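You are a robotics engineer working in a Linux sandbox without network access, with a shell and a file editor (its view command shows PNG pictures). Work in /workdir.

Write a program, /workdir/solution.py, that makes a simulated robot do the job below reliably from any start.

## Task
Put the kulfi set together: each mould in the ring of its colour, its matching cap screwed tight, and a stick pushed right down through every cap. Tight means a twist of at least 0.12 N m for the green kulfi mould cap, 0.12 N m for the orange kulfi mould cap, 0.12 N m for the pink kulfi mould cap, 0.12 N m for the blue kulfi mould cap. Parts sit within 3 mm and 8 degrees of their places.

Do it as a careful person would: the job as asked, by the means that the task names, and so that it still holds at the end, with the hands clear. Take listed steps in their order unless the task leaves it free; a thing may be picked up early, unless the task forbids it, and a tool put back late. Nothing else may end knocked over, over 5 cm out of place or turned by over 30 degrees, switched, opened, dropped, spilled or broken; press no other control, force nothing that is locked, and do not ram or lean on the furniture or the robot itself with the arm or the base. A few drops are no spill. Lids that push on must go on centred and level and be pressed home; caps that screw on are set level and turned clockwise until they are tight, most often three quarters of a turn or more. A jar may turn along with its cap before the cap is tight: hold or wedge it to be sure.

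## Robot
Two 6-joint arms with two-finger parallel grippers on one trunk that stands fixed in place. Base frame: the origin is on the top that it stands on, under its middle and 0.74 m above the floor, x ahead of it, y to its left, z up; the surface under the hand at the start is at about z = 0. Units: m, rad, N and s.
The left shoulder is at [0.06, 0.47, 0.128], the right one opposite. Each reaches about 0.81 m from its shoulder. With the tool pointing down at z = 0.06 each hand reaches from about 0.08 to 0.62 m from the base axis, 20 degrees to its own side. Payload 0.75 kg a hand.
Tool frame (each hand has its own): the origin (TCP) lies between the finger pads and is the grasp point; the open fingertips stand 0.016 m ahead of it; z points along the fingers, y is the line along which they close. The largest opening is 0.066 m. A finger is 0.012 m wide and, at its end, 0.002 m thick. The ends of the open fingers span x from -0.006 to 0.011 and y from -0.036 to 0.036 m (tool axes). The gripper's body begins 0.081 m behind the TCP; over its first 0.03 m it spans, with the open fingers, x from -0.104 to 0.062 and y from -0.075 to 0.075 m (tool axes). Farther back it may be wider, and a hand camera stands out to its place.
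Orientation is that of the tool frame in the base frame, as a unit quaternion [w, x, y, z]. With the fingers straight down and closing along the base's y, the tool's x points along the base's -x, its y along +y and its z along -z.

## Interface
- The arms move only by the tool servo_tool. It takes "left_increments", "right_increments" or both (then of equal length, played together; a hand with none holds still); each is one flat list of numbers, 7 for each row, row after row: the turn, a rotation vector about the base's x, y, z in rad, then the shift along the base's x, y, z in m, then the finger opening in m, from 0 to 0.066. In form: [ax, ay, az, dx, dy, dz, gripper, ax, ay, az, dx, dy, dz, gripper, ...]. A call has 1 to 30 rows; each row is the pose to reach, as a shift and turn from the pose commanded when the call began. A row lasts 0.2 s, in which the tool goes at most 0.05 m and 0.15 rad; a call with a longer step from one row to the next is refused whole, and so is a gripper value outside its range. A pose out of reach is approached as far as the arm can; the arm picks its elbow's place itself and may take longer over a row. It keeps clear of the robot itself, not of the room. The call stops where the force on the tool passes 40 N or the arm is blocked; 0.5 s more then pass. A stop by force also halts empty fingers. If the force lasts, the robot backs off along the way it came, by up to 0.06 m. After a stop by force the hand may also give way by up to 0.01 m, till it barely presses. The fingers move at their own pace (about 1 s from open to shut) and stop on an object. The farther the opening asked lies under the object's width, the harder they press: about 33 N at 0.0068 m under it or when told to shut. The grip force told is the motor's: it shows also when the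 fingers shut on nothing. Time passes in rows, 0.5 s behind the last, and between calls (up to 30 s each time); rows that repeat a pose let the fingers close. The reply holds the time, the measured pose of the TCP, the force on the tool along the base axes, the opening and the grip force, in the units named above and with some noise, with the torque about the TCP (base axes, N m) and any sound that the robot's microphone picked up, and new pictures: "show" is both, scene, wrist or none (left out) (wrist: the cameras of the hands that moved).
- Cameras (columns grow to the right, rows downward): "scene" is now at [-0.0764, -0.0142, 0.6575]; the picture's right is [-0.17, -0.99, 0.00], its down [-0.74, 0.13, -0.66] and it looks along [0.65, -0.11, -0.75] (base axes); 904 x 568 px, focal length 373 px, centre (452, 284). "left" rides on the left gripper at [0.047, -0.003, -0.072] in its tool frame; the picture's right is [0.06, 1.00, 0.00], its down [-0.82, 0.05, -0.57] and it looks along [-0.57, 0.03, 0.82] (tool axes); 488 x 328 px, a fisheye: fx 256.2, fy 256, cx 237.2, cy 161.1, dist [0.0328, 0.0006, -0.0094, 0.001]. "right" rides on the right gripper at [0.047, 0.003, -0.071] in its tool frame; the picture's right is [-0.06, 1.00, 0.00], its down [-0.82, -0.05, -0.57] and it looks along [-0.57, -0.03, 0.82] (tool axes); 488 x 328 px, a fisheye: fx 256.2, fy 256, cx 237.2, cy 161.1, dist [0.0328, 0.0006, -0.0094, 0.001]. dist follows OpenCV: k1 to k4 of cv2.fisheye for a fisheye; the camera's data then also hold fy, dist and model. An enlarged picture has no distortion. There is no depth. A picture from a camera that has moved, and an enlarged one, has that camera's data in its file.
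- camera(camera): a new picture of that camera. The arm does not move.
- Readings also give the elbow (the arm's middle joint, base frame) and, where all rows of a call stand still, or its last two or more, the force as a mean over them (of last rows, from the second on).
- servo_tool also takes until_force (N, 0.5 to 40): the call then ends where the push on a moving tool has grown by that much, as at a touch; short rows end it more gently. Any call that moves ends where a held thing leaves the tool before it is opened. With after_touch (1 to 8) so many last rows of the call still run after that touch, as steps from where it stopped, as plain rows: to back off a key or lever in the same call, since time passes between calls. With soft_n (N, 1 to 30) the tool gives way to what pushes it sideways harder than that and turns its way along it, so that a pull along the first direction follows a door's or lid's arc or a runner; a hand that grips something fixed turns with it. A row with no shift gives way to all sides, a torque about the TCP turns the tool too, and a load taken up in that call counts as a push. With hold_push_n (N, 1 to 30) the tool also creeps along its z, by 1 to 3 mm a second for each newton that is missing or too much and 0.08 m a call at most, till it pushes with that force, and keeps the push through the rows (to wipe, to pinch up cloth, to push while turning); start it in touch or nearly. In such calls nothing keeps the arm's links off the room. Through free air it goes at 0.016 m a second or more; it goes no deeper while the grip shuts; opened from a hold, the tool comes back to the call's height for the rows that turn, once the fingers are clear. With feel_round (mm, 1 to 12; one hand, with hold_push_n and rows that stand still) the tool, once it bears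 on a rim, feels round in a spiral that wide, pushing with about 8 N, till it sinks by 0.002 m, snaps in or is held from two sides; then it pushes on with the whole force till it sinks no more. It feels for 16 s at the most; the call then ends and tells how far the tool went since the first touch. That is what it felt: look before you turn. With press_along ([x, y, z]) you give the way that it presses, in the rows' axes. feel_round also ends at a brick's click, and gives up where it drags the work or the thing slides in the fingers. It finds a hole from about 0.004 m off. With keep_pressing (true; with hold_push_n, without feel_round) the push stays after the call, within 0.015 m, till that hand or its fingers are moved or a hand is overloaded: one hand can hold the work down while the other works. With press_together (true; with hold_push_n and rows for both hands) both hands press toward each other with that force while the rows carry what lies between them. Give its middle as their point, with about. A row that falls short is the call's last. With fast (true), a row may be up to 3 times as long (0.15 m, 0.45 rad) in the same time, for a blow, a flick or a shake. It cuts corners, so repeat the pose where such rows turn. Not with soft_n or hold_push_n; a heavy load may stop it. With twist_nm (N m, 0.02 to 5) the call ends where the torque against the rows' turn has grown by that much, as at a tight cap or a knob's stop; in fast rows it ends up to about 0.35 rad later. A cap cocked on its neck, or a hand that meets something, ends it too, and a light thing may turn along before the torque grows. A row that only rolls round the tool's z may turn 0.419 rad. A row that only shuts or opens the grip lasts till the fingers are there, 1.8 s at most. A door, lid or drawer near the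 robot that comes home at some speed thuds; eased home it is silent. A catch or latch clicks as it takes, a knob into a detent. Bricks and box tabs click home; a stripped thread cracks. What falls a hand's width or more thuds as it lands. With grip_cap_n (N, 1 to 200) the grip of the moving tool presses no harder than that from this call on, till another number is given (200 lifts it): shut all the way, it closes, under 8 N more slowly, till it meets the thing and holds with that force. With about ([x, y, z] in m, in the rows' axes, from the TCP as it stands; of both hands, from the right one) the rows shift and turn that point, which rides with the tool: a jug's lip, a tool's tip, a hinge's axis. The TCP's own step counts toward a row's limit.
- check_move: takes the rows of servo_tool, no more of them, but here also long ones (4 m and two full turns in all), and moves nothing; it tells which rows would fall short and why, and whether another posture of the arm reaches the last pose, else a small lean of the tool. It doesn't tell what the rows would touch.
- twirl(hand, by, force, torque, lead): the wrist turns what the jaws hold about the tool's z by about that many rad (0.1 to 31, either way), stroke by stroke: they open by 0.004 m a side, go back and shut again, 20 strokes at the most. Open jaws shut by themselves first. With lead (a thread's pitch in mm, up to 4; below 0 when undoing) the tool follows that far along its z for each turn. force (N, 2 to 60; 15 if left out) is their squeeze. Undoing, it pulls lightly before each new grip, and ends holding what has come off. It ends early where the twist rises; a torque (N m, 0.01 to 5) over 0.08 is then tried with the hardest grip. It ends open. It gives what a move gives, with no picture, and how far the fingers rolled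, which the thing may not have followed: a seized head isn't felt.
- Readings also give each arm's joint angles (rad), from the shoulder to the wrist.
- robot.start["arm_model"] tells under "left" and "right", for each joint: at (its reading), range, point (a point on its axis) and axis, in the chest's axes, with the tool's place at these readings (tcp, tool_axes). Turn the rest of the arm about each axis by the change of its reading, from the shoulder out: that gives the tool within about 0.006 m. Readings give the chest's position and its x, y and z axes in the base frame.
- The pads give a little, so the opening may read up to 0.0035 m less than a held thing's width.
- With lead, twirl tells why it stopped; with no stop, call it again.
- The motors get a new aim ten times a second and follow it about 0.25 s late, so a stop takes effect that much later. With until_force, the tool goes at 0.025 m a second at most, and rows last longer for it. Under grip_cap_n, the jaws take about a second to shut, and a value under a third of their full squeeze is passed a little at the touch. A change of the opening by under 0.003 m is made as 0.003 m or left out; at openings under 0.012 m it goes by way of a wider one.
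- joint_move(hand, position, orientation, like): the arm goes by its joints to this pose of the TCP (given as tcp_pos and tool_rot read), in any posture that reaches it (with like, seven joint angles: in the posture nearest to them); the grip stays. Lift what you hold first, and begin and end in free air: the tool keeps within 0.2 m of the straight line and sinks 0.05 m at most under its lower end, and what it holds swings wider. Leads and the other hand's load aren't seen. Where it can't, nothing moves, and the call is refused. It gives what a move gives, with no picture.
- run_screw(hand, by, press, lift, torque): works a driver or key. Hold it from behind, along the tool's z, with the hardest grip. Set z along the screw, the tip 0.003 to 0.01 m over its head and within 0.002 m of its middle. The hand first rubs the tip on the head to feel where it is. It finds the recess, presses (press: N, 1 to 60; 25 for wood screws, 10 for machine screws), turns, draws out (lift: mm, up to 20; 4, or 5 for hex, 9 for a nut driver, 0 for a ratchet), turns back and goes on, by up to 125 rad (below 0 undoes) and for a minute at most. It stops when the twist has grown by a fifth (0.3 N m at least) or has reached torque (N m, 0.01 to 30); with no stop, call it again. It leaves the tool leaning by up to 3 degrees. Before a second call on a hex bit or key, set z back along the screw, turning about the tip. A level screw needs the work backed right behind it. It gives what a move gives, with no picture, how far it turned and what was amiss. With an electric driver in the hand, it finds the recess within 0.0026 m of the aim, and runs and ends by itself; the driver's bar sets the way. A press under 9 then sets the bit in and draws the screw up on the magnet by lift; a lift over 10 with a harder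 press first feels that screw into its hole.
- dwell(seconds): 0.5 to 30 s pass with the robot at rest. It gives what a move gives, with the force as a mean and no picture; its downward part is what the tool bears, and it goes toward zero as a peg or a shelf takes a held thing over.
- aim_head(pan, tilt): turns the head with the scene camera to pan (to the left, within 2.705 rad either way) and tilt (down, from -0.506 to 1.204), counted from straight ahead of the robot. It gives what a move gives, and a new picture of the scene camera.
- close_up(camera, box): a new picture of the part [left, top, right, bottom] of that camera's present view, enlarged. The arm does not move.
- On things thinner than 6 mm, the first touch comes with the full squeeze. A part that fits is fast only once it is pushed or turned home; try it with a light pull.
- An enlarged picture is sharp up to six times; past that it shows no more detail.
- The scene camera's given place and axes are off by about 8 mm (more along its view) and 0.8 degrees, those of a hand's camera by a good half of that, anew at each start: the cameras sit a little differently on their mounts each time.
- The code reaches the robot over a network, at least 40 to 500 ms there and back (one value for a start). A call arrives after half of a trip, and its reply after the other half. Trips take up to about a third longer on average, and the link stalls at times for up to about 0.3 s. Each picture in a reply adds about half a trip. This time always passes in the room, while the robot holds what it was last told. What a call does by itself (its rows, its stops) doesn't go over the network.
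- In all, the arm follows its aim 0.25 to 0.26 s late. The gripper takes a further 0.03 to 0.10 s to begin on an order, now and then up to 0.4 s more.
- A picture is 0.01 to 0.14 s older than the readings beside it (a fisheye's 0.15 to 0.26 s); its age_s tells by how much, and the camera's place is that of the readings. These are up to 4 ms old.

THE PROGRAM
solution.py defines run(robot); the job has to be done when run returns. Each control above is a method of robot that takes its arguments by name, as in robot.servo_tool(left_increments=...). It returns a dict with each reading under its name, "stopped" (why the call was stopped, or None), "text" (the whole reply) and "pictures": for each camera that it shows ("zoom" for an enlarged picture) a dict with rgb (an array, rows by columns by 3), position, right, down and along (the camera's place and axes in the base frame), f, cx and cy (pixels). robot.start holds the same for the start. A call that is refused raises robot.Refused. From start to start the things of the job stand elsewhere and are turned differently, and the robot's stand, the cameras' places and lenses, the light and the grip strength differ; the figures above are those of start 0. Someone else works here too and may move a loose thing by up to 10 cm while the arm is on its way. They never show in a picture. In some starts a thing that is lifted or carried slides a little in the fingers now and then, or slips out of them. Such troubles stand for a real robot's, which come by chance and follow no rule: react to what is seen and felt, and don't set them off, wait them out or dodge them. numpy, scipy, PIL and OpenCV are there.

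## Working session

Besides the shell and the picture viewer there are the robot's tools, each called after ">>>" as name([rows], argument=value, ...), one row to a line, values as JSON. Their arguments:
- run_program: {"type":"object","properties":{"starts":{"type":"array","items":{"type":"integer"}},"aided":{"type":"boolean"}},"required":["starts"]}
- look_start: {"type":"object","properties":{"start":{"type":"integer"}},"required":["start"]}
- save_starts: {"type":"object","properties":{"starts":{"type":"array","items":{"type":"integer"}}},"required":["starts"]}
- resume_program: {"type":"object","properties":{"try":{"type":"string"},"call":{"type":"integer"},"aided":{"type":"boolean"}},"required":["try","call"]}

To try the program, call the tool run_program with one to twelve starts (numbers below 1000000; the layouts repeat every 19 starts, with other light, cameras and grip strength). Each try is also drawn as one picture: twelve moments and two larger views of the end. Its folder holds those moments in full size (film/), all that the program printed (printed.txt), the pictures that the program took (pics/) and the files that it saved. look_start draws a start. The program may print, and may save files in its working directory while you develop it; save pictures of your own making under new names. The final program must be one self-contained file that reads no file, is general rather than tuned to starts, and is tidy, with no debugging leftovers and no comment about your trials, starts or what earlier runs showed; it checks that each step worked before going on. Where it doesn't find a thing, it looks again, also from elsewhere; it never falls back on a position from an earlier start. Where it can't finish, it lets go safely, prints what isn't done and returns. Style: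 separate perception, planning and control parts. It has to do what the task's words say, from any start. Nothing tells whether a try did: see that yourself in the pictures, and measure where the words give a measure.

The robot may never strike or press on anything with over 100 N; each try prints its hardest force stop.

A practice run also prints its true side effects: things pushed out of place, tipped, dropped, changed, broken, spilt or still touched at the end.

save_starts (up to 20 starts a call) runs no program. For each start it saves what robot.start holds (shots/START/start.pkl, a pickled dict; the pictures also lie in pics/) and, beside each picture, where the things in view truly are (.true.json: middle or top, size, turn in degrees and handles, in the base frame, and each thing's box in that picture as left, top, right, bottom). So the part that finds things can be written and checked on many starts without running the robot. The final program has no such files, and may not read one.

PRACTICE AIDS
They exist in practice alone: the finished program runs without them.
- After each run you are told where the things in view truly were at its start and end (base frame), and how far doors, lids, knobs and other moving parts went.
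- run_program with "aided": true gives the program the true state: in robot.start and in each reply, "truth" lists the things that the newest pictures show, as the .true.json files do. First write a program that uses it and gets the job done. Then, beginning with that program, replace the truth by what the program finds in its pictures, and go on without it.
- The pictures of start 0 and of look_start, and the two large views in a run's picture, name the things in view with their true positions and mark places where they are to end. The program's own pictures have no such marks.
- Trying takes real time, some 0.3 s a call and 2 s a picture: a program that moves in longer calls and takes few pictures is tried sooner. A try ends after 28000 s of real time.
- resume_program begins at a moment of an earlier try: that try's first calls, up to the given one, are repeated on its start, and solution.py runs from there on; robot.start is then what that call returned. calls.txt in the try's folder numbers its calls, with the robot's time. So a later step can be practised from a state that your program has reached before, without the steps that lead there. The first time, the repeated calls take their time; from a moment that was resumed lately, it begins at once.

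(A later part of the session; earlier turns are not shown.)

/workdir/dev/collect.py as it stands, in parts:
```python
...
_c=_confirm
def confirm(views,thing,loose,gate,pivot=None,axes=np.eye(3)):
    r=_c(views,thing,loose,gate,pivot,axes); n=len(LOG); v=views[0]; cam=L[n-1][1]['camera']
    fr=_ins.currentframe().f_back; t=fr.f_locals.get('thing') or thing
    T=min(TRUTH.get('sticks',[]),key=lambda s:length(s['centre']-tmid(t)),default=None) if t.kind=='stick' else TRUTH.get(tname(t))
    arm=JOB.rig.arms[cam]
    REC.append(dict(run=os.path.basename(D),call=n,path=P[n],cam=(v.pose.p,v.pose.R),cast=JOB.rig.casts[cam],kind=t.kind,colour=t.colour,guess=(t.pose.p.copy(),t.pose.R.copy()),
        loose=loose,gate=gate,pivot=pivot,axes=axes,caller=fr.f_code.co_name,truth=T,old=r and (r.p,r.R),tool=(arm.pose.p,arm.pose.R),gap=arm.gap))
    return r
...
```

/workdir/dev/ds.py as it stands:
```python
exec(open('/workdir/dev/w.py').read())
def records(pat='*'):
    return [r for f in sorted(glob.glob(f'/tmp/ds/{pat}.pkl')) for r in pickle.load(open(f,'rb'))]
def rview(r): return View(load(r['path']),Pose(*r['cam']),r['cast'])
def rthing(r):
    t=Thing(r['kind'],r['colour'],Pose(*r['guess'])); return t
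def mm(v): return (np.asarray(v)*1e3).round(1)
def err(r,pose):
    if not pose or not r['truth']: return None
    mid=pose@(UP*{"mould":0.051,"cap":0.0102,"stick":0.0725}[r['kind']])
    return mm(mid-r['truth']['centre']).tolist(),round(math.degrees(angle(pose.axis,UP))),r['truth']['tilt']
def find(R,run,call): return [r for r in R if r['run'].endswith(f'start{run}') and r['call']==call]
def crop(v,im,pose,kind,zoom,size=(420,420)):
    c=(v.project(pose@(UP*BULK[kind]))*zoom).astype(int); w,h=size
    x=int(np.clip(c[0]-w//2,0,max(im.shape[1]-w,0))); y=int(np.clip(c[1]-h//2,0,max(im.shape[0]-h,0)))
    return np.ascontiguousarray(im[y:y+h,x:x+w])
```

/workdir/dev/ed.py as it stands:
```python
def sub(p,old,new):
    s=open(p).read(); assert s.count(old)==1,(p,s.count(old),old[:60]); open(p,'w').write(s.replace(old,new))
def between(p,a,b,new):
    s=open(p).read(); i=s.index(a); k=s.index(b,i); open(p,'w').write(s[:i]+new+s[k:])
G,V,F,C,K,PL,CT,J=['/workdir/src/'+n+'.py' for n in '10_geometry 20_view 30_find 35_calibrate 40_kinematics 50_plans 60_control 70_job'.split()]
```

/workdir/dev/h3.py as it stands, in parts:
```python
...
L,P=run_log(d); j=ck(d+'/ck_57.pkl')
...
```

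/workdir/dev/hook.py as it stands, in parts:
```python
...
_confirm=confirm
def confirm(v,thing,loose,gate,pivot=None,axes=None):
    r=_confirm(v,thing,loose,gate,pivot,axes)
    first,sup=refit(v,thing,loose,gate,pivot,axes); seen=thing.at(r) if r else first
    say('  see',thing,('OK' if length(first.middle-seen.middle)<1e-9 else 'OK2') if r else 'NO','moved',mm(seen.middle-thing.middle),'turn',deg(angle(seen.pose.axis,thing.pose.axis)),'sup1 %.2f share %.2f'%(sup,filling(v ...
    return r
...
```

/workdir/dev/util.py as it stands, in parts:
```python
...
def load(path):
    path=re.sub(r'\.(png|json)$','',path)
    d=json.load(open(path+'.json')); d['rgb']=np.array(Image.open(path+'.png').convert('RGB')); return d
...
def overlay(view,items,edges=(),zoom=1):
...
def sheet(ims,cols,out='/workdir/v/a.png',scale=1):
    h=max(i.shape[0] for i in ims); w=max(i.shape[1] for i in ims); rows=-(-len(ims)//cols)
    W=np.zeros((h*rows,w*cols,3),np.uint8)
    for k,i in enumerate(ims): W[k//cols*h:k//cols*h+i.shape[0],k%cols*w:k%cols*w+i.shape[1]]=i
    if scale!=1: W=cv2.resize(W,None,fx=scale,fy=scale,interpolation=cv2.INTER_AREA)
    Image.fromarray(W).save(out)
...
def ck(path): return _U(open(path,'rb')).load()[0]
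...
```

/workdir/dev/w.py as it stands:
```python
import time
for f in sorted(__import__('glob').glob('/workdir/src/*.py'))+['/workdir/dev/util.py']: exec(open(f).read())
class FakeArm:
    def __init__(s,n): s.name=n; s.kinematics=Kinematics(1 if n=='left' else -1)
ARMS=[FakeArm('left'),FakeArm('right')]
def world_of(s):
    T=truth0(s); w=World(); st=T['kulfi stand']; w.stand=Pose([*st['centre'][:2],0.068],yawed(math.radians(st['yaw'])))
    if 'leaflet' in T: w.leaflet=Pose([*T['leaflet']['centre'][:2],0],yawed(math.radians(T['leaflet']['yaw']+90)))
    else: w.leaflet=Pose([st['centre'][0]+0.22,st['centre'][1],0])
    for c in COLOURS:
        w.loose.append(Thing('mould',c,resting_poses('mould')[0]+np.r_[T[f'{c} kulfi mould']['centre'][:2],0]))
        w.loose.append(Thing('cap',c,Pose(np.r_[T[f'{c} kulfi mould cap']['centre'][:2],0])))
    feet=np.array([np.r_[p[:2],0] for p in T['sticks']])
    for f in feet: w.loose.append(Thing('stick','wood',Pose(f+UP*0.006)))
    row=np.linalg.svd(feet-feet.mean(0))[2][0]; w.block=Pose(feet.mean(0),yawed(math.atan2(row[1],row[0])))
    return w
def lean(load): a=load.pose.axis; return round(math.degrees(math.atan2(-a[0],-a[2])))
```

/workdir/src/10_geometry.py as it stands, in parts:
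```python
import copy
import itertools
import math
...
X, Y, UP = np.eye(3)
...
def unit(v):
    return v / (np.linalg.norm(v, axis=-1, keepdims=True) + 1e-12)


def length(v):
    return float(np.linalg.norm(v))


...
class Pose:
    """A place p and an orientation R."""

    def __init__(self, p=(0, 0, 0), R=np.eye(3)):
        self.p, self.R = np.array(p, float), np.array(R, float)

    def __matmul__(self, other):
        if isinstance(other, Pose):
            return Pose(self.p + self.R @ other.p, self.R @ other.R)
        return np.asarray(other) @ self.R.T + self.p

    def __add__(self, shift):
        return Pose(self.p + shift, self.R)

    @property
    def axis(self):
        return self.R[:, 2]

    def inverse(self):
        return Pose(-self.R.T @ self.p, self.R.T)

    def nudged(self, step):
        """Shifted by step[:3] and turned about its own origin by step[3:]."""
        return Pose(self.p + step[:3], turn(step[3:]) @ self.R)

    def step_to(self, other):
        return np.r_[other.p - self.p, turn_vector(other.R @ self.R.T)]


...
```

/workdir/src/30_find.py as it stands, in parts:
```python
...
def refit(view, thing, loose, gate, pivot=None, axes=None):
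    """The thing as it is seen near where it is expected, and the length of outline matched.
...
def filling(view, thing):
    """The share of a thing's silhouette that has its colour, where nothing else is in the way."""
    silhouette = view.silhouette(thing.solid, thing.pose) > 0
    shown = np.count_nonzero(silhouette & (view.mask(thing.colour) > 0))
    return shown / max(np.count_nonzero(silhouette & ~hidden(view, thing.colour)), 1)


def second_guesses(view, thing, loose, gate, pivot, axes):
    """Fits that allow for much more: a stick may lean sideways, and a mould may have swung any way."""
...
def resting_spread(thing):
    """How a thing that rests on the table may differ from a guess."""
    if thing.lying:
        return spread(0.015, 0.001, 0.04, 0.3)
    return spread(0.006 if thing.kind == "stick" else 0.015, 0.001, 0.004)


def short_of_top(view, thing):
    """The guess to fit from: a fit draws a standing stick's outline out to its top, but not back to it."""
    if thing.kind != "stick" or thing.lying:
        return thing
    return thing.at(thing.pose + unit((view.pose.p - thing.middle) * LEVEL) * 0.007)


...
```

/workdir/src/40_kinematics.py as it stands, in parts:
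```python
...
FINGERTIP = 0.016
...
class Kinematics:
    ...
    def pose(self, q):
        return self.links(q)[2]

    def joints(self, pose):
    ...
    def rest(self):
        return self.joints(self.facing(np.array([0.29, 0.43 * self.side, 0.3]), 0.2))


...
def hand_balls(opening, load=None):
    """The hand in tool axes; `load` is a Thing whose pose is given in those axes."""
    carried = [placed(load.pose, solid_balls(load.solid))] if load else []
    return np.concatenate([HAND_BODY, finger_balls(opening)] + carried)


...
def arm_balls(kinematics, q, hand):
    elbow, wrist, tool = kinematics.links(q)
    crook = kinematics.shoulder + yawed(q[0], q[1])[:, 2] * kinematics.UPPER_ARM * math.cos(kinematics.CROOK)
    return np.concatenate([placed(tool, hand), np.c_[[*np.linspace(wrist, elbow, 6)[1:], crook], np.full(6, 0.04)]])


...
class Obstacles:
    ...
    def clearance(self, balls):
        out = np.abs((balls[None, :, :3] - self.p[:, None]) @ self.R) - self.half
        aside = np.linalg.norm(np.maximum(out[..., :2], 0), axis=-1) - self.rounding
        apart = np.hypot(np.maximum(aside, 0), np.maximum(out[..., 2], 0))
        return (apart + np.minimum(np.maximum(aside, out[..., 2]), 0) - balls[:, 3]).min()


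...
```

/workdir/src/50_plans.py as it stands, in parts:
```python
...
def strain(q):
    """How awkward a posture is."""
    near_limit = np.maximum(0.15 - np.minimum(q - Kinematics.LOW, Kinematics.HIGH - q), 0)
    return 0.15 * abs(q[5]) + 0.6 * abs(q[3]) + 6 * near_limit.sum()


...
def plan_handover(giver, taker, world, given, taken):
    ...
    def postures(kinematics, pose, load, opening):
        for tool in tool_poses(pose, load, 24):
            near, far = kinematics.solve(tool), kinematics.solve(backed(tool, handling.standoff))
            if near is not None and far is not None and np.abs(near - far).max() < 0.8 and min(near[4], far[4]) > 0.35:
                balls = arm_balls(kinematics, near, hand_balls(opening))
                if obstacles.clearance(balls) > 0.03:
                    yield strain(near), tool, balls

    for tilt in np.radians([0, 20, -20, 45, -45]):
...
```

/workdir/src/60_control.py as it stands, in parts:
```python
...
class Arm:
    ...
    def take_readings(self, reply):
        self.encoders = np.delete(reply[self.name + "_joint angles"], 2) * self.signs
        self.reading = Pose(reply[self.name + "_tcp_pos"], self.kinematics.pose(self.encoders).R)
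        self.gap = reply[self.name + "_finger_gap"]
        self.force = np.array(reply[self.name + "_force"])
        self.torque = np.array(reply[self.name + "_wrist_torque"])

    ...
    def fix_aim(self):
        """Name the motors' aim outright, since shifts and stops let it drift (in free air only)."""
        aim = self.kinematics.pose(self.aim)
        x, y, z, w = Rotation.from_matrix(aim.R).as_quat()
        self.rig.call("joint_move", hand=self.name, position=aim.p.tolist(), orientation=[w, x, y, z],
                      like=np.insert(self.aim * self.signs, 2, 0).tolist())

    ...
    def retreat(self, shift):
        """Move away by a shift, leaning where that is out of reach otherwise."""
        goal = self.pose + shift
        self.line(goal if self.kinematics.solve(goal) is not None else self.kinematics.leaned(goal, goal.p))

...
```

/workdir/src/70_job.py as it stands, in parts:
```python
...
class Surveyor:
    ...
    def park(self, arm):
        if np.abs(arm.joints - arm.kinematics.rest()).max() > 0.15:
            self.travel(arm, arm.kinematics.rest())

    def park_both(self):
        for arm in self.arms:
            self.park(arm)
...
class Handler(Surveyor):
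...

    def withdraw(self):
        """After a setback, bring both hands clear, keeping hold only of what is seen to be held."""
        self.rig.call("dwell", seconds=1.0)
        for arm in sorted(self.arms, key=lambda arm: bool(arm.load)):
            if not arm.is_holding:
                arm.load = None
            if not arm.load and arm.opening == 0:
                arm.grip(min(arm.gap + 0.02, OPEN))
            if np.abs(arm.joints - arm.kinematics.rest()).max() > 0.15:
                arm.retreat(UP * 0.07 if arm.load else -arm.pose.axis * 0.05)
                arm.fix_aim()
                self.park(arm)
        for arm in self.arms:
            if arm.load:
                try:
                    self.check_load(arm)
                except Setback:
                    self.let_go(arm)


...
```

```bash
cd /workdir && cat > /tmp/e.py <<'EOF'
exec(open('/workdir/dev/ed.py').read())
sub(PL,'''                balls = arm_balls(kinematics, near, hand_balls(opening))
                if obstacles.clearance(balls) > 0.03:
                    yield strain(near), tool, balls
''','''                balls, backed_off = (arm_balls(kinematics, q, hand_balls(opening)) for q in (near, far))
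                if min(obstacles.clearance(balls), obstacles.clearance(backed_off)) > 0.035:
                    yield strain(near), tool, balls
''')
sub(J,'''    def withdraw(self):
''','''    def back_off(self, arm):
        """Draw the hand back from what it was at, if the arm has the room and the reach for that."""
        obstacles, shift = self.world.obstacles(table=True), UP * 0.07 if arm.load else -arm.pose.axis * 0.05
        now, then = (obstacles.clearance(arm_balls(arm.kinematics, q, arm.balls))
                     for q in (arm.joints, arm.kinematics.joints(arm.pose + shift)))
        if then > min(now - 0.01, 0.02):
            with contextlib.suppress(Setback):
                arm.retreat(shift)
        arm.fix_aim()

    def withdraw(self):
''')
sub(J,'''            if np.abs(arm.joints - arm.kinematics.rest()).max() > 0.15:
                arm.retreat(UP * 0.07 if arm.load else -arm.pose.axis * 0.05)
                arm.fix_aim()
                self.park(arm)
''','''            if not arm.is_parked:
                self.back_off(arm)
                self.park(arm)
''')
sub(J,'''        if np.abs(arm.joints - arm.kinematics.rest()).max() > 0.15:
            self.travel''','''        if not arm.is_parked:
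            self.travel''')
sub(CT,'''    @property
    def is_holding(self):''','''    @property
    def is_parked(self):
        return np.abs(self.joints - self.kinematics.rest()).max() < 0.15

    @property
    def is_holding(self):''')
sub(G,'import copy\n','import contextlib\nimport copy\n')
EOF
python /tmp/e.py; python dev/r4.py | tail -11
python - <<'EOF'
import glob,re,numpy as np,math
for f in sorted(glob.glob('/workdir/runs/0[23]*/printed.txt')):
    last=None; pend=None
    for l in open(f):
        m=re.search(r' stand \[(.*?)\] (\S+)',l)
        if m:
            cur=(np.array(m[1].split(),float)[:2],math.radians(float(m[2])))
            if pend:
                c,p=pend; o=80*(['green','orange','pink','blue'].index(c)-1.5)
                ring=lambda s:s[0]+o*np.array([math.cos(s[1]),math.sin(s[1])])
                d=ring(cur)-ring(last); print(f.split('/')[-2],c,p,'asked %.0f got %.1f'%(np.linalg.norm(p),d@p/np.linalg.norm(p)),d.round(1)); pend=None
            last=cur
        m=re.search(r'DRAG (\w+) \[(.*?)\]',l)
        if m: pend=(m[1],np.array(m[2].split(),float)[:2])
EOF
```

```text
(array([0.1861, 0.3412, 0.375 ]), array([0.2877, 0.2374, 0.1125]))
taking 1.9681193011926994 10
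-1 0 [ 0.994  -0.073   1.7838  1.1508  0.5958  0.014 ] 0.12062860136133675
-1 0.05 [ 0.9074 -0.2041  1.8651  1.1287  0.6947  0.0293] 0.13884912353169576
-1 0.095 [ 0.8087 -0.3126  1.9153  1.1124  0.8088  0.0433] 0.1611431361433033
1 0 [-0.9645 -0.0439  2.1698 -2.4175  0.9101 -0.3594] 0.06757724397010606
1 0.05 [-0.8641 -0.1503  2.3248 -2.3431  1.0032 -0.393 ] 0.07287552756889935
1 0.095 [-0.7444 -0.2405  2.448  -2.2505  1.098  -0.439 ] 0.056380080328892385
[-0.1722 -0.5153  1.8243  0.      1.6326 -0.    ] 0.08467006881546085
[-0.7444 -0.2405  2.448  -2.2505  1.098  -0.439 ] 0.056380080328892385
[-0.7444 -0.2405  2.448  -2.2505  1.098  -0.439 ] 0.056380080328892385
026_start25 pink [-35.5  -6.3] asked 36 got 25.7 [-25.1  -5.7]
026_start27 green [-67.   11.8] asked 68 got 56.9 [-53.9  22.1]
026_start27 blue [  5.5 -15. ] asked 16 got 7.0 [ 1.4 -7. ]
026_start27 orange [-4.  -6.9] asked 8 got 9.7 [-4.3 -8.7]
026_start33 orange [-12.   20.8] asked 24 got 7.1 [-0.4  8. ]
026_start33 green [-15.3  12.9] asked 20 got 16.0 [-13.3   9.1]
027_start63 orange [-24.5 -20.6] asked 32 got 25.4 [-17.4 -18.8]
027_start65 green [-30.1  10.9] asked 32 got 27.2 [-24.2  12.9]
028_start82 orange [-24.5 -20.6] asked 32 got 27.4 [-18.  -21.2]
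028_start84 green [-55.1   9.7] asked 56 got 51.6 [-49.4  17.4]
028_start90 orange [-15.3  12.9] asked 20 got 4.2 [-4.   1.8]
028_start90 orange [-12.3  10.3] asked 16 got 2.2 [-2.4  0.5]
028_start90 green [-13.9   8. ] asked 16 got 15.7 [-13.4   8.2]
032_start139 blue [-39.4  -6.9] asked 40 got 33.7 [-32.6  -9.4]
032_start141 orange [-41.3  15. ] asked 44 got 30.3 [-28.3  11.1]
032_start141 pink [-18.8   6.8] asked 20 got 14.5 [-14.7   1.9]
033_start147 orange [-15.3  12.9] asked 20 got 5.3 [-4.9  2.5]
033_start147 orange [-15.    5.5] asked 16 got 5.4 [-5.4  1. ]
033_start147 pink [-10.3  12.3] asked 16 got 1.1 [-0.7  0.9]
033_start147 pink [-6.  10.4] asked 12 got 0.7 [0.  0.8]
```

```bash
cd /workdir && cat dev/collect.py; grep -n "#72[0-9]\|#73[0-9]\|#74[0-9]\|#76[0-9]\|#77[0-9]" runs/033_start149/printed.txt | grep -v stack | cut -c1-200; grep -n "#76[0-9]\|#77[0-9]" runs/033_start148/printed.txt | grep -v stack | cut -c1-200
```

```text
# replay a hooked run from its first checkpoint and record every confirm() call
import sys,os,io,contextlib,inspect as _ins
D='/workdir/'+sys.argv[1]; os.makedirs('/tmp/rp',exist_ok=True); os.chdir('/tmp/rp')
exec(open(D+'/solution.py').read()); DEADLINE=1e18
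exec(open('/workdir/dev/util.py').read().replace('class _U','class _U2').replace('_U(open','_U2(open'))
L,P=run_log(D); REC=[]
checkpoint=lambda *a:None; save=lambda:None
class Over(BaseException): pass
class Mock:
    class Refused(Exception): pass
    def __getattr__(s,name):
        def f(**k):
            i=len(LOG)
            if i>=len(L) or L[i][0]!=name: print('mismatch at',i+1,name,file=sys.stderr); raise Over
            r=dict(L[i][2])
            if L[i][3]: r['pictures']={L[i][3][0]:load(P[i+1])}
            return r
        return f
for line in open(D+'/printed.txt'):
    if line.startswith('STAGE {'): STAGE.update(eval(line[6:]))
_c=_confirm
def confirm(views,thing,loose,gate,pivot=None,axes=np.eye(3)):
    r=_c(views,thing,loose,gate,pivot,axes); n=len(LOG); v=views[0]; cam=L[n-1][1]['camera']
    fr=_ins.currentframe().f_back; t=fr.f_locals.get('thing') or thing
    T=min(TRUTH.get('sticks',[]),key=lambda s:length(s['centre']-tmid(t)),default=None) if t.kind=='stick' else TRUTH.get(tname(t))
    arm=JOB.rig.arms[cam]
    REC.append(dict(run=os.path.basename(D),call=n,path=P[n],cam=(v.pose.p,v.pose.R),cast=JOB.rig.casts[cam],kind=t.kind,colour=t.colour,guess=(t.pose.p.copy(),t.pose.R.copy()),
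        loose=loose,gate=gate,pivot=pivot,axes=axes,caller=fr.f_code.co_name,truth=T,old=r and (r.p,r.R),tool=(arm.pose.p,arm.pose.R),gap=arm.gap))
    return r
first=min(int(f.split('_')[-1][:-4]) for f in glob.glob(D+'/ck_*.pkl'))
JOB=restore(Mock(),f'{D}/ck_{first}.pkl')
with contextlib.redirect_stdout(io.StringIO()):
    try: JOB.work()
    except (Over,Abort): pass
pickle.dump(REC,open('/tmp/ds/'+os.path.basename(D)+'.pkl','wb')); print(D,len(REC),len(LOG),len(L))
458:#722   stand [361.2 -54.1  68. ] -92.8
462:#722   headopening 0.0203 score 0.09 [ 347.6 -175.6  112. ] [-7.8 -1.6  0. ]
463:#722   headopening 0.005 score 0.50 [ 356.2 -172.6  121.5] [0.8 1.4 0. ]
465:#723 parts ['ws^223,-94'] done 11 fitted 11 leaflet [ 596. -104.    0.] [0.579, -0.101, 0.133] block [ 216.7 -108.7    0. ]
466:#723 ==== DO fit_stick blue t 1279.5 real 3070
467:#727   see stick OK moved [ 1.6  5.7 -1.2] turn 0.2 sup1 0.06 share 1.00 err ([-2.1, -2.2, -1.7], 'tilt', 1.1, 2)
468:#730   see stick OK2 moved [  7.2  16.9 -14.5] turn 2.0 sup1 0.07 share 1.00 err ([2.3, 8.3, -16.2], 'tilt', 3.0, 2)
469:#732 (setback in) fit_stick grasp ['fit_stick', 'fetch', '_staged_pick', 'pick_up', 'grasp']
471:#732 withdraw
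472:#738 checkpoint 738
473:#739   stand [361.2 -54.1  68. ] -92.8
477:#739   headopening 0.0203 score 0.08 [ 347.6 -175.2  112. ] [-7.8 -1.2  0. ]
478:#739   headopening 0.005 score 0.51 [ 356.2 -172.6  121.5] [0.8 1.4 0. ]
480:#740 parts ['ws^220,-100'] done 11 fitted 11 leaflet [588. -96.   0.] [0.579, -0.101, 0.133] block [ 216.2 -114.3    0. ]
481:#740 ==== DO fit_stick blue t 1305.9 real 3118
482:#745   see stick OK2 moved [  3.5  14.3 -14.9] turn 1.9 sup1 0.04 share 1.00 err ([0.6, 5.8, -15.5], 'tilt', 4.1, 3)
483:#748   see stick OK moved [4.2 9.4 0.4] turn 0.2 sup1 0.11 share 1.00 err ([2.5, 8.5, -15.0], 'tilt', 4.3, 3)
497:#763   see stick OK moved [ 1.6  6.1 -0.7] turn 0.1 sup1 0.04 share 1.00 err ([-1.2, -2.0, -1.2], 'tilt', 2.0, 3)
498:#766   see stick OK2 moved [  4.1  11.2 -10.3] turn 1.5 sup1 0.05 share 1.00 err ([0.3, 2.8, -11.5], 'tilt', 3.5, 3)
499:#769 grasped right stick pad [ 3.1 -0.1  7.5] lean (-10.1, -0.1) gap 0.0045 q [ 1.15  0.25  1.58  0.01  1.43 -0.05] lead [ -4.5 -18.6  -1.2   0.6   1.1  -0.4] est [ -1.5 -11.2  -8.8  -2.9   6.4  -
500:#772   see stick OK moved [-0.1  0.3  3.2] turn 1.1 sup1 0.10 share 1.00 err ([-0.6, 2.5, -7.8], 'tilt', 2.1, 2)
501:#772   in hand right stick pad [2.3 0.3 4.1] lean (-9.0, -0.0) gap 0.0045
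502:#776   see stick OK moved [-0.7 -1.   2.8] turn 0.3 sup1 0.09 share 0.97 err ([-0.9, 1.1, -4.0], 'tilt', 0.6, 0)
503:#776   in hand right stick pad [4.1 0.1 1.6] lean (-9.2, -0.0) gap 0.0045
504:#776   opening 0.005 score 0.49 [ 355.7 -171.2  123.5] [2.  1.2 0. ]
505:#779   see stick OK moved [ 0.1  0.2 -0.6] turn 0.1 sup1 0.09 share 0.97 err ([-0.6, 1.7, -4.5], 'tilt', 0.0, 0)
506:#779   in hand right stick pad [3.9 0.1 1.9] lean (-9.2, -0.0) gap 0.0045
507:#779   opening 0.005 score 0.49 [ 355.7 -171.2  123.5] [2.  1.2 0. ]
480:#760   stand [292.  -96.1  68. ] -89.4
483:#760   headopening 0.0203 score 0.04 [ 288.2 -127.3  112. ] [-4.2  8.8  0. ]
484:#760   headopening 0.005 score 0.50 [ 291.8 -137.3  121.5] [-0.6 -1.2  0. ]
486:#760   headopening 0.0203 score 0.07 [ 289.6 -219.7  112. ] [-3.6 -3.6  0. ]
487:#760   headopening 0.005 score 0.51 [ 292.8 -214.7  121.5] [-0.4  1.4  0. ]
489:#761 parts ['ws^132,-110', 'ws^128,-146'] done 10 fitted 10 leaflet [484. -24.   0.] [0.479, -0.025, 0.133] block [ 125.  -161.6    0. ]
490:#761 ==== DO fit_stick pink t 1476.8 real 3474
491:#765   see stick OK moved [-3.2  6.  -0.6] turn 0.3 sup1 0.06 share 1.00 err ([-3.3, -6.6, -1.1], 'tilt', 0.4, 2)
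492:#768   see stick OK2 moved [ -6.3  12.4 -11.5] turn 1.3 sup1 0.05 share 0.99 err ([-6.5, -0.5, -12.6], 'tilt', 1.3, 2)
493:#770 grasped right stick pad [ 3.8 -0.1  8.8] lean (0.0, -0.1) gap 0.0048 q [ 1.37 -0.01  1.93  0.02  1.22 -0.66] lead [ 1.2 -7.4 -0.9  2.4 -1.5 -0.2] est [ -1.2  -2.4  -0.8 -10.2  -2.5  -5. ]
494:#773   see stick OK moved [ 0.7 -1.8  9.2] turn 1.6 sup1 0.12 share 1.00 err ([-5.7, -2.0, -4.5], 'tilt', 2.7, 2)
495:#773   in hand right stick pad [ 7.   0.1 -0.5] lean (-1.5, -0.2) gap 0.0048
496:#777   see stick OK moved [-0.5 -1.2  1.1] turn 0.6 sup1 0.11 share 0.99 err ([-3.1, -2.9, -3.2], 'tilt', 0.6, 1)
497:#777   in hand right stick pad [ 7.8  0.1 -1.5] lean (-1.0, 0.1) gap 0.0048
498:#777   opening 0.005 score 0.49 [ 292.4 -137.   123.5] [-0.2  0.   0. ]
```

```bash
cd /workdir && python - <<'EOF'
s=open('dev/collect.py').read()
s=s.replace("def confirm(views,thing,loose,gate,pivot=None,axes=np.eye(3)):","def confirm(v,thing,loose,gate,pivot=None,axes=None):").replace("r=_c(views,thing,loose,gate,pivot,axes); n=len(LOG); v=views[0];","r=_c(v,thing,loose,gate,pivot,axes); n=len(LOG);")
open('dev/collect.py','w').write(s)
EOF
(for s in 133 145 146; do python dev/collect.py runs/033_start$s; done) & (for s in 148 149; do python dev/collect.py runs/033_start$s; done); wait
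cat > dev/r1.py <<'EOF'
exec(open('/workdir/dev/ds.py').read())
R=records('033*')
ims=[]
for s,c in ((149,730),(149,745),(149,766),(148,768)):
    for r in find(R,s,c):
        v=rview(r); t=rthing(r); loose=resting_spread(t)
        g=short_of_top(v,t)
        seen,sup=refit(v,g,loose,r['gate']); print(c,' first',err(r,seen.pose),sup,filling(v,seen))
        S=[seen]
        for s2,su in second_guesses(v,g,loose,r['gate'],None,None): print(' second',err(r,s2.pose),su,filling(v,s2)); S.append(s2)
        for x in S[:2]: ims.append(crop(v,overlay(v,[(x.solid,x.pose)],['wood'],4),t.pose,'stick',4,(400,640)))
sheet(ims,4,scale=1)
EOF
python dev/r1.py
```

```text
/workdir/runs/033_start148 89 828 829
/workdir/runs/033_start133 80 921 922
/workdir/runs/033_start149 86 793 794
/workdir/runs/033_start145 93 841 842
Still running in the background as job /tmp/bash_jobs.1000/3e64463e3ef7 (pid 11146).
```

View /workdir/v/a.png

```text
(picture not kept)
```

```bash
cd /workdir; J=/tmp/bash_jobs.1000/3e64463e3ef7; for i in $(seq 100); do [ -f $J/rc ] && break; sleep 5; done; cat $J/rc $J/stdout $J/stderr; ls -la v/a.png
```

```text
0
/workdir/runs/033_start148 89 828 829
/workdir/runs/033_start133 80 921 922
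/workdir/runs/033_start149 86 793 794
/workdir/runs/033_start145 93 841 842
/workdir/runs/033_start146 82 780 781
730  first ([-1.1, -0.3, -4.0], 1, 2) 0.06511752296329003 0.9860813704496788
 second ([2.3, 8.3, -16.2], 3, 2) 0.09266724421698966 1.0
 second ([-1.3, 0.7, -5.3], 2, 2) 0.06323913287781051 0.9936305732484076
745  first ([-1.7, -2.4, -1.9], 2, 3) 0.044968040524794216 1.0
 second ([0.6, 5.8, -15.5], 4, 3) 0.07519246120539361 1.0
 second ([-1.8, -2.1, -2.2], 2, 3) 0.04717958350142344 1.0
766  first ([-1.2, -1.8, -2.9], 2, 3) 0.04900487201203771 1.0
 second ([0.3, 2.8, -11.5], 3, 3) 0.06513305773751847 1.0
 second ([-1.2, -1.6, -3.3], 2, 3) 0.050245501683228534 1.0
768  first ([-3.3, -6.2, -2.8], 0, 2) 0.05044092208903495 0.9673366834170855
 second ([-6.5, -0.5, -12.6], 1, 2) 0.06895720994450348 0.9880952380952381
 second ([-3.9, -5.7, -3.3], 1, 2) 0.0561873562510769 0.9751243781094527
-rw-r--r-- 1 agent agent 541485 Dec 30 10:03 v/a.png
```

View /workdir/v/a.png

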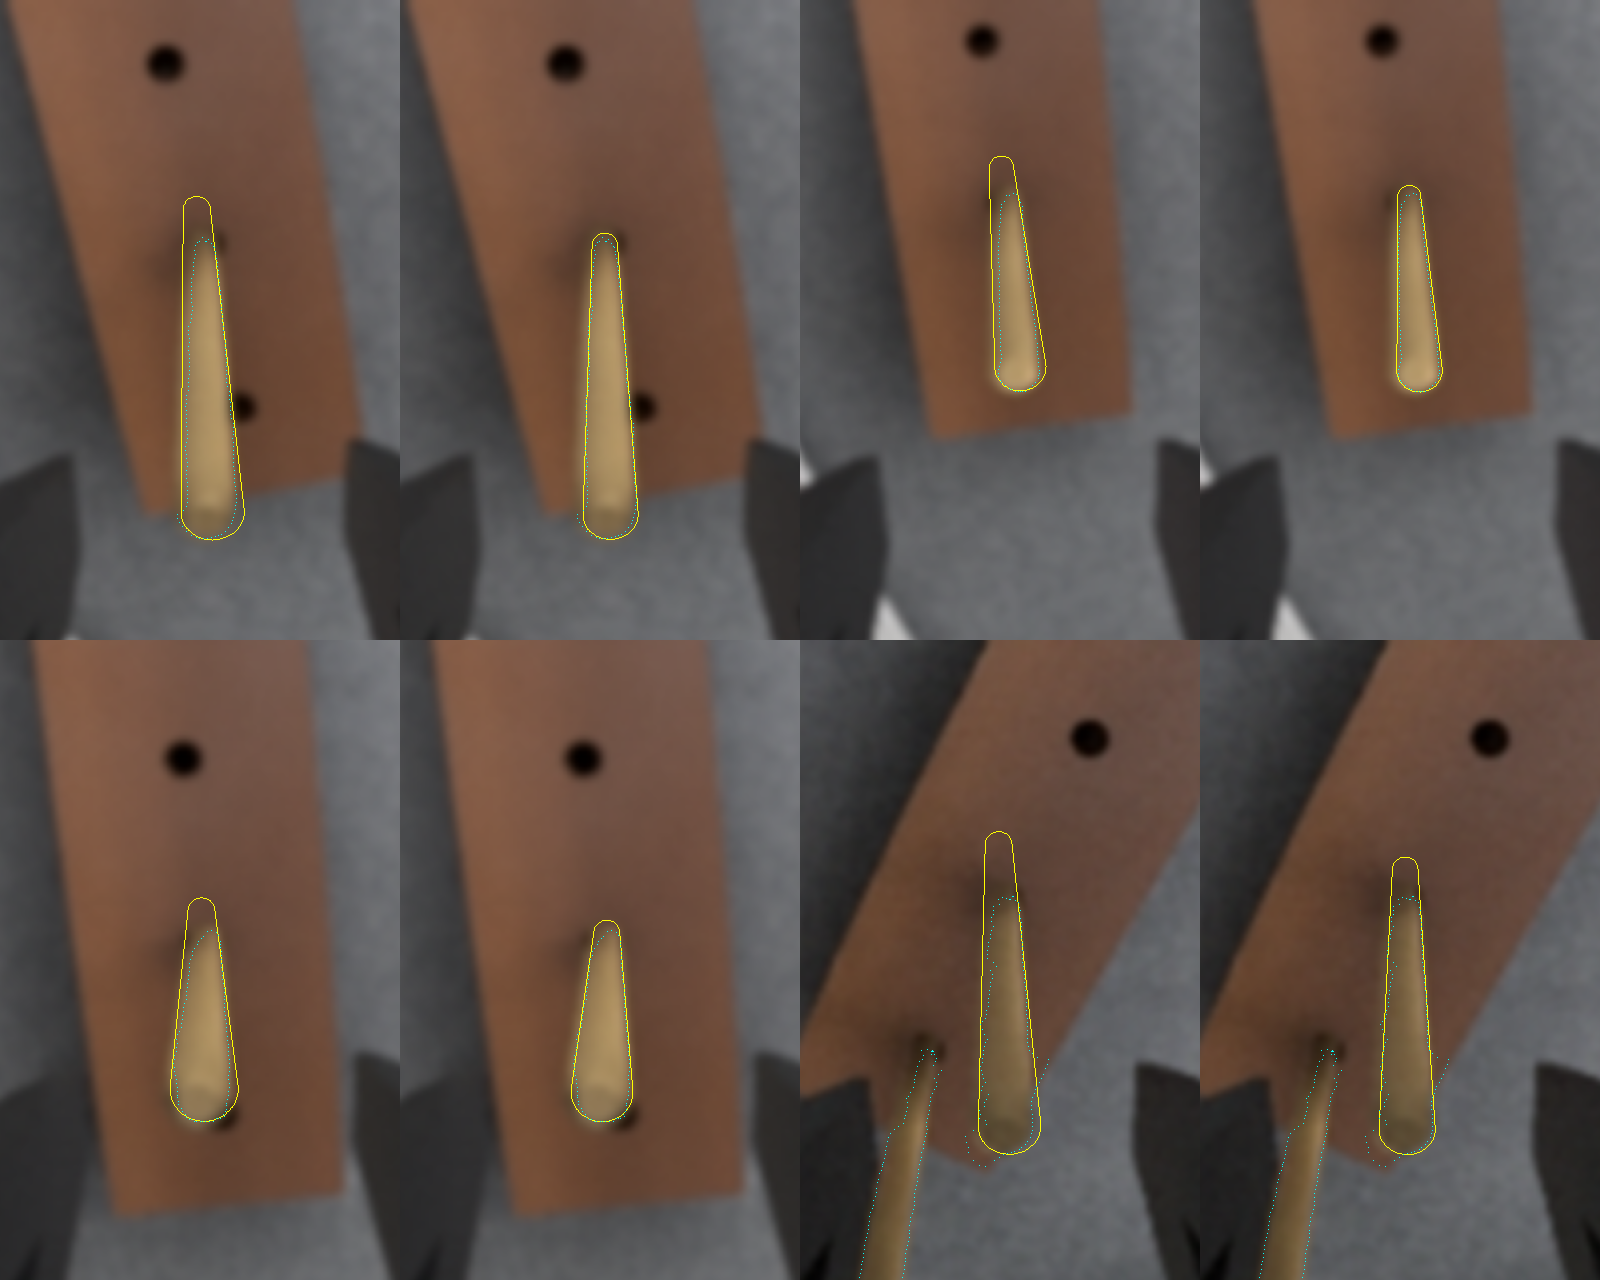

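```bash
cd /workdir && cat > /tmp/e.py <<'EOF'
exec(open('/workdir/dev/ed.py').read())
between(F,'''    """Fits that allow for much more: a stick''','''    if thing.kind == "mould":
        middle''','''    """Fits that allow for more: a standing stick may only lean sideways, but a mould may have swung any way."""
    if thing.kind == "stick" and axes is None and not thing.lying:
        yield refit(view, thing, np.maximum(loose, [0, 0, 0, 0.03, 0, 0]), gate)
    else:
        yield refit(view, thing, 3 * loose, 2 * gate, pivot, axes)
''')
EOF
python /tmp/e.py; cat > dev/r5.py <<'EOF'
exec(open('/workdir/dev/w.py').read())
mm=lambda v:(np.asarray(v)*1e3).round(1)
for run in ('033_start147','028_start90','032_start141','028_start84','028_start82'):
    d='/workdir/runs/'+run; L=pickle.load(open(d+'/log.pkl','rb'))
    for l in open(d+'/printed.txt'):
        m=re.match(r'#(\d+) DRAG (\w+) \[(.*?)\]',l)
        if not m: continue
        c=int(m[1]); pull=np.array(m[3].split(),float)/1e3
        k=max(int(f.split('_')[-1][:-4]) for f in glob.glob(d+'/ck_*.pkl') if int(f.split('_')[-1][:-4])<=c); j=ck(f'{d}/ck_{k}.pkl')
        name=[e for e in L[c:c+4] if e[0]=='servo_tool'][0][1]; name='left' if 'left_increments' in name else 'right'; a=j.rig.arms[name]; T=[]
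        for e in L[c+3:c+13]:
            if e[0]=='servo_tool':
                a.take_readings(e[2]); tip=a.pose@(UP*FINGERTIP)
                if tip[2]<0.065: T.append((tip,a.force.copy()))
        print(run,m[2],name,mm(pull),'want %.0f'%(length(pull)*1e3+12),[(round(float((t-T[0][0])@unit(pull)*1e3),1),mm(t[2]).item(),round(float(f@unit(pull)),1)) for t,f in T])
EOF
python dev/r5.py; grep -n "STAGE lay stick" -A12 runs/033_start133/printed.txt | grep -v stack | cut -c1-200; grep " parts " runs/033_start133/printed.txt | tail -3 | cut -c1-200
```

```text
033_start147 orange right [-15.3  12.9  -0. ] want 32 [(0.0, 55.0, 0.2), (12.1, 55.7, -4.8), (13.2, 56.1, -2.2)]
033_start147 orange right [-15.    5.5  -0. ] want 28 [(0.0, 53.4, -0.5), (12.4, 52.7, -6.7), (15.1, 55.9, 1.1)]
033_start147 pink right [-10.3  12.3  -0. ] want 28 [(0.0, 57.3, 0.6), (15.9, 58.0, -5.0), (16.1, 57.7, 0.5)]
033_start147 pink right [-6.  10.4 -0. ] want 24 [(0.0, 55.2, 1.3), (14.0, 56.4, -5.8), (12.5, 55.0, 2.5)]
028_start90 orange right [-15.3  12.9  -0. ] want 32 [(0.0, 55.1, 0.3), (12.1, 56.3, -4.8), (12.7, 56.2, -2.9)]
028_start90 orange right [-12.3  10.3  -0. ] want 28 [(0.0, 55.9, -1.2), (9.5, 55.0, -4.4), (10.6, 55.2, -2.0)]
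028_start90 green left [-13.9   8.   -0. ] want 28 [(0.0, 54.7, -6.2), (24.6, 53.2, -11.5), (16.3, 55.8, 10.0)]
032_start141 orange right [-41.3  15.   -0. ] want 56 [(0.0, 51.8, -2.8), (40.5, 50.8, -6.5), (39.4, 55.5, 0.6)]
032_start141 pink right [-18.8   6.8  -0. ] want 32 [(0.0, 55.3, -0.1), (17.6, 54.9, -6.5), (22.1, 57.0, -0.6)]
028_start84 green left [-55.1   9.7  -0. ] want 68 [(0.0, 44.4, 9.3), (56.7, 53.5, -10.0), (57.5, 57.9, 7.8)]
028_start82 orange right [-24.5 -20.6  -0. ] want 44 [(0.0, 55.3, -1.4), (37.9, 56.9, -10.5), (31.0, 56.4, 5.1)]
412:#690 STAGE lay stick
413-#690 LET GO stick
414-#693 releasing stick [453.5  99.2  11.1] tilt 27.4 z 130.3 xy [417.4  47.7] q6 -0.00 F [5.4 8.5 1.3] T [-0.09  0.03 -0.05] gap 0.0047
415-#695 released right
416-#695 checkpoint 695
417-#698   stand [324.  -31.9  68. ] 87.0
419-#698   headopening 0.0203 score 0.06 [330.7 -78.6 112. ] [ 8.8 -6.8  0. ]
420-#698   headopening 0.005 score 0.51 [320.9 -73.  121.5] [-1.  -1.2  0. ]
422-#698   headopening 0.0203 score 0.05 [334.9  -0.9 112. ] [ 8.8 -9.   0. ]
423-#698   headopening 0.005 score 0.48 [325.7   9.3 121.5] [-0.4  1.2  0. ]
#901 parts [] done 11 fitted 11 leaflet [ 540. -144.    0.] [0.531, -0.152, 0.133] block [167.6 -47.5   0. ]
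#913 parts ['wsL424,49'] done 11 fitted 11 leaflet [ 540. -152.    0.] [0.531, -0.152, 0.133] block [167.5 -47.8   0. ]
#921 parts [] done 11 fitted 11 leaflet [ 540. -152.    0.] [0.531, -0.152, 0.133] block [167.3 -47.6   0. ]
```

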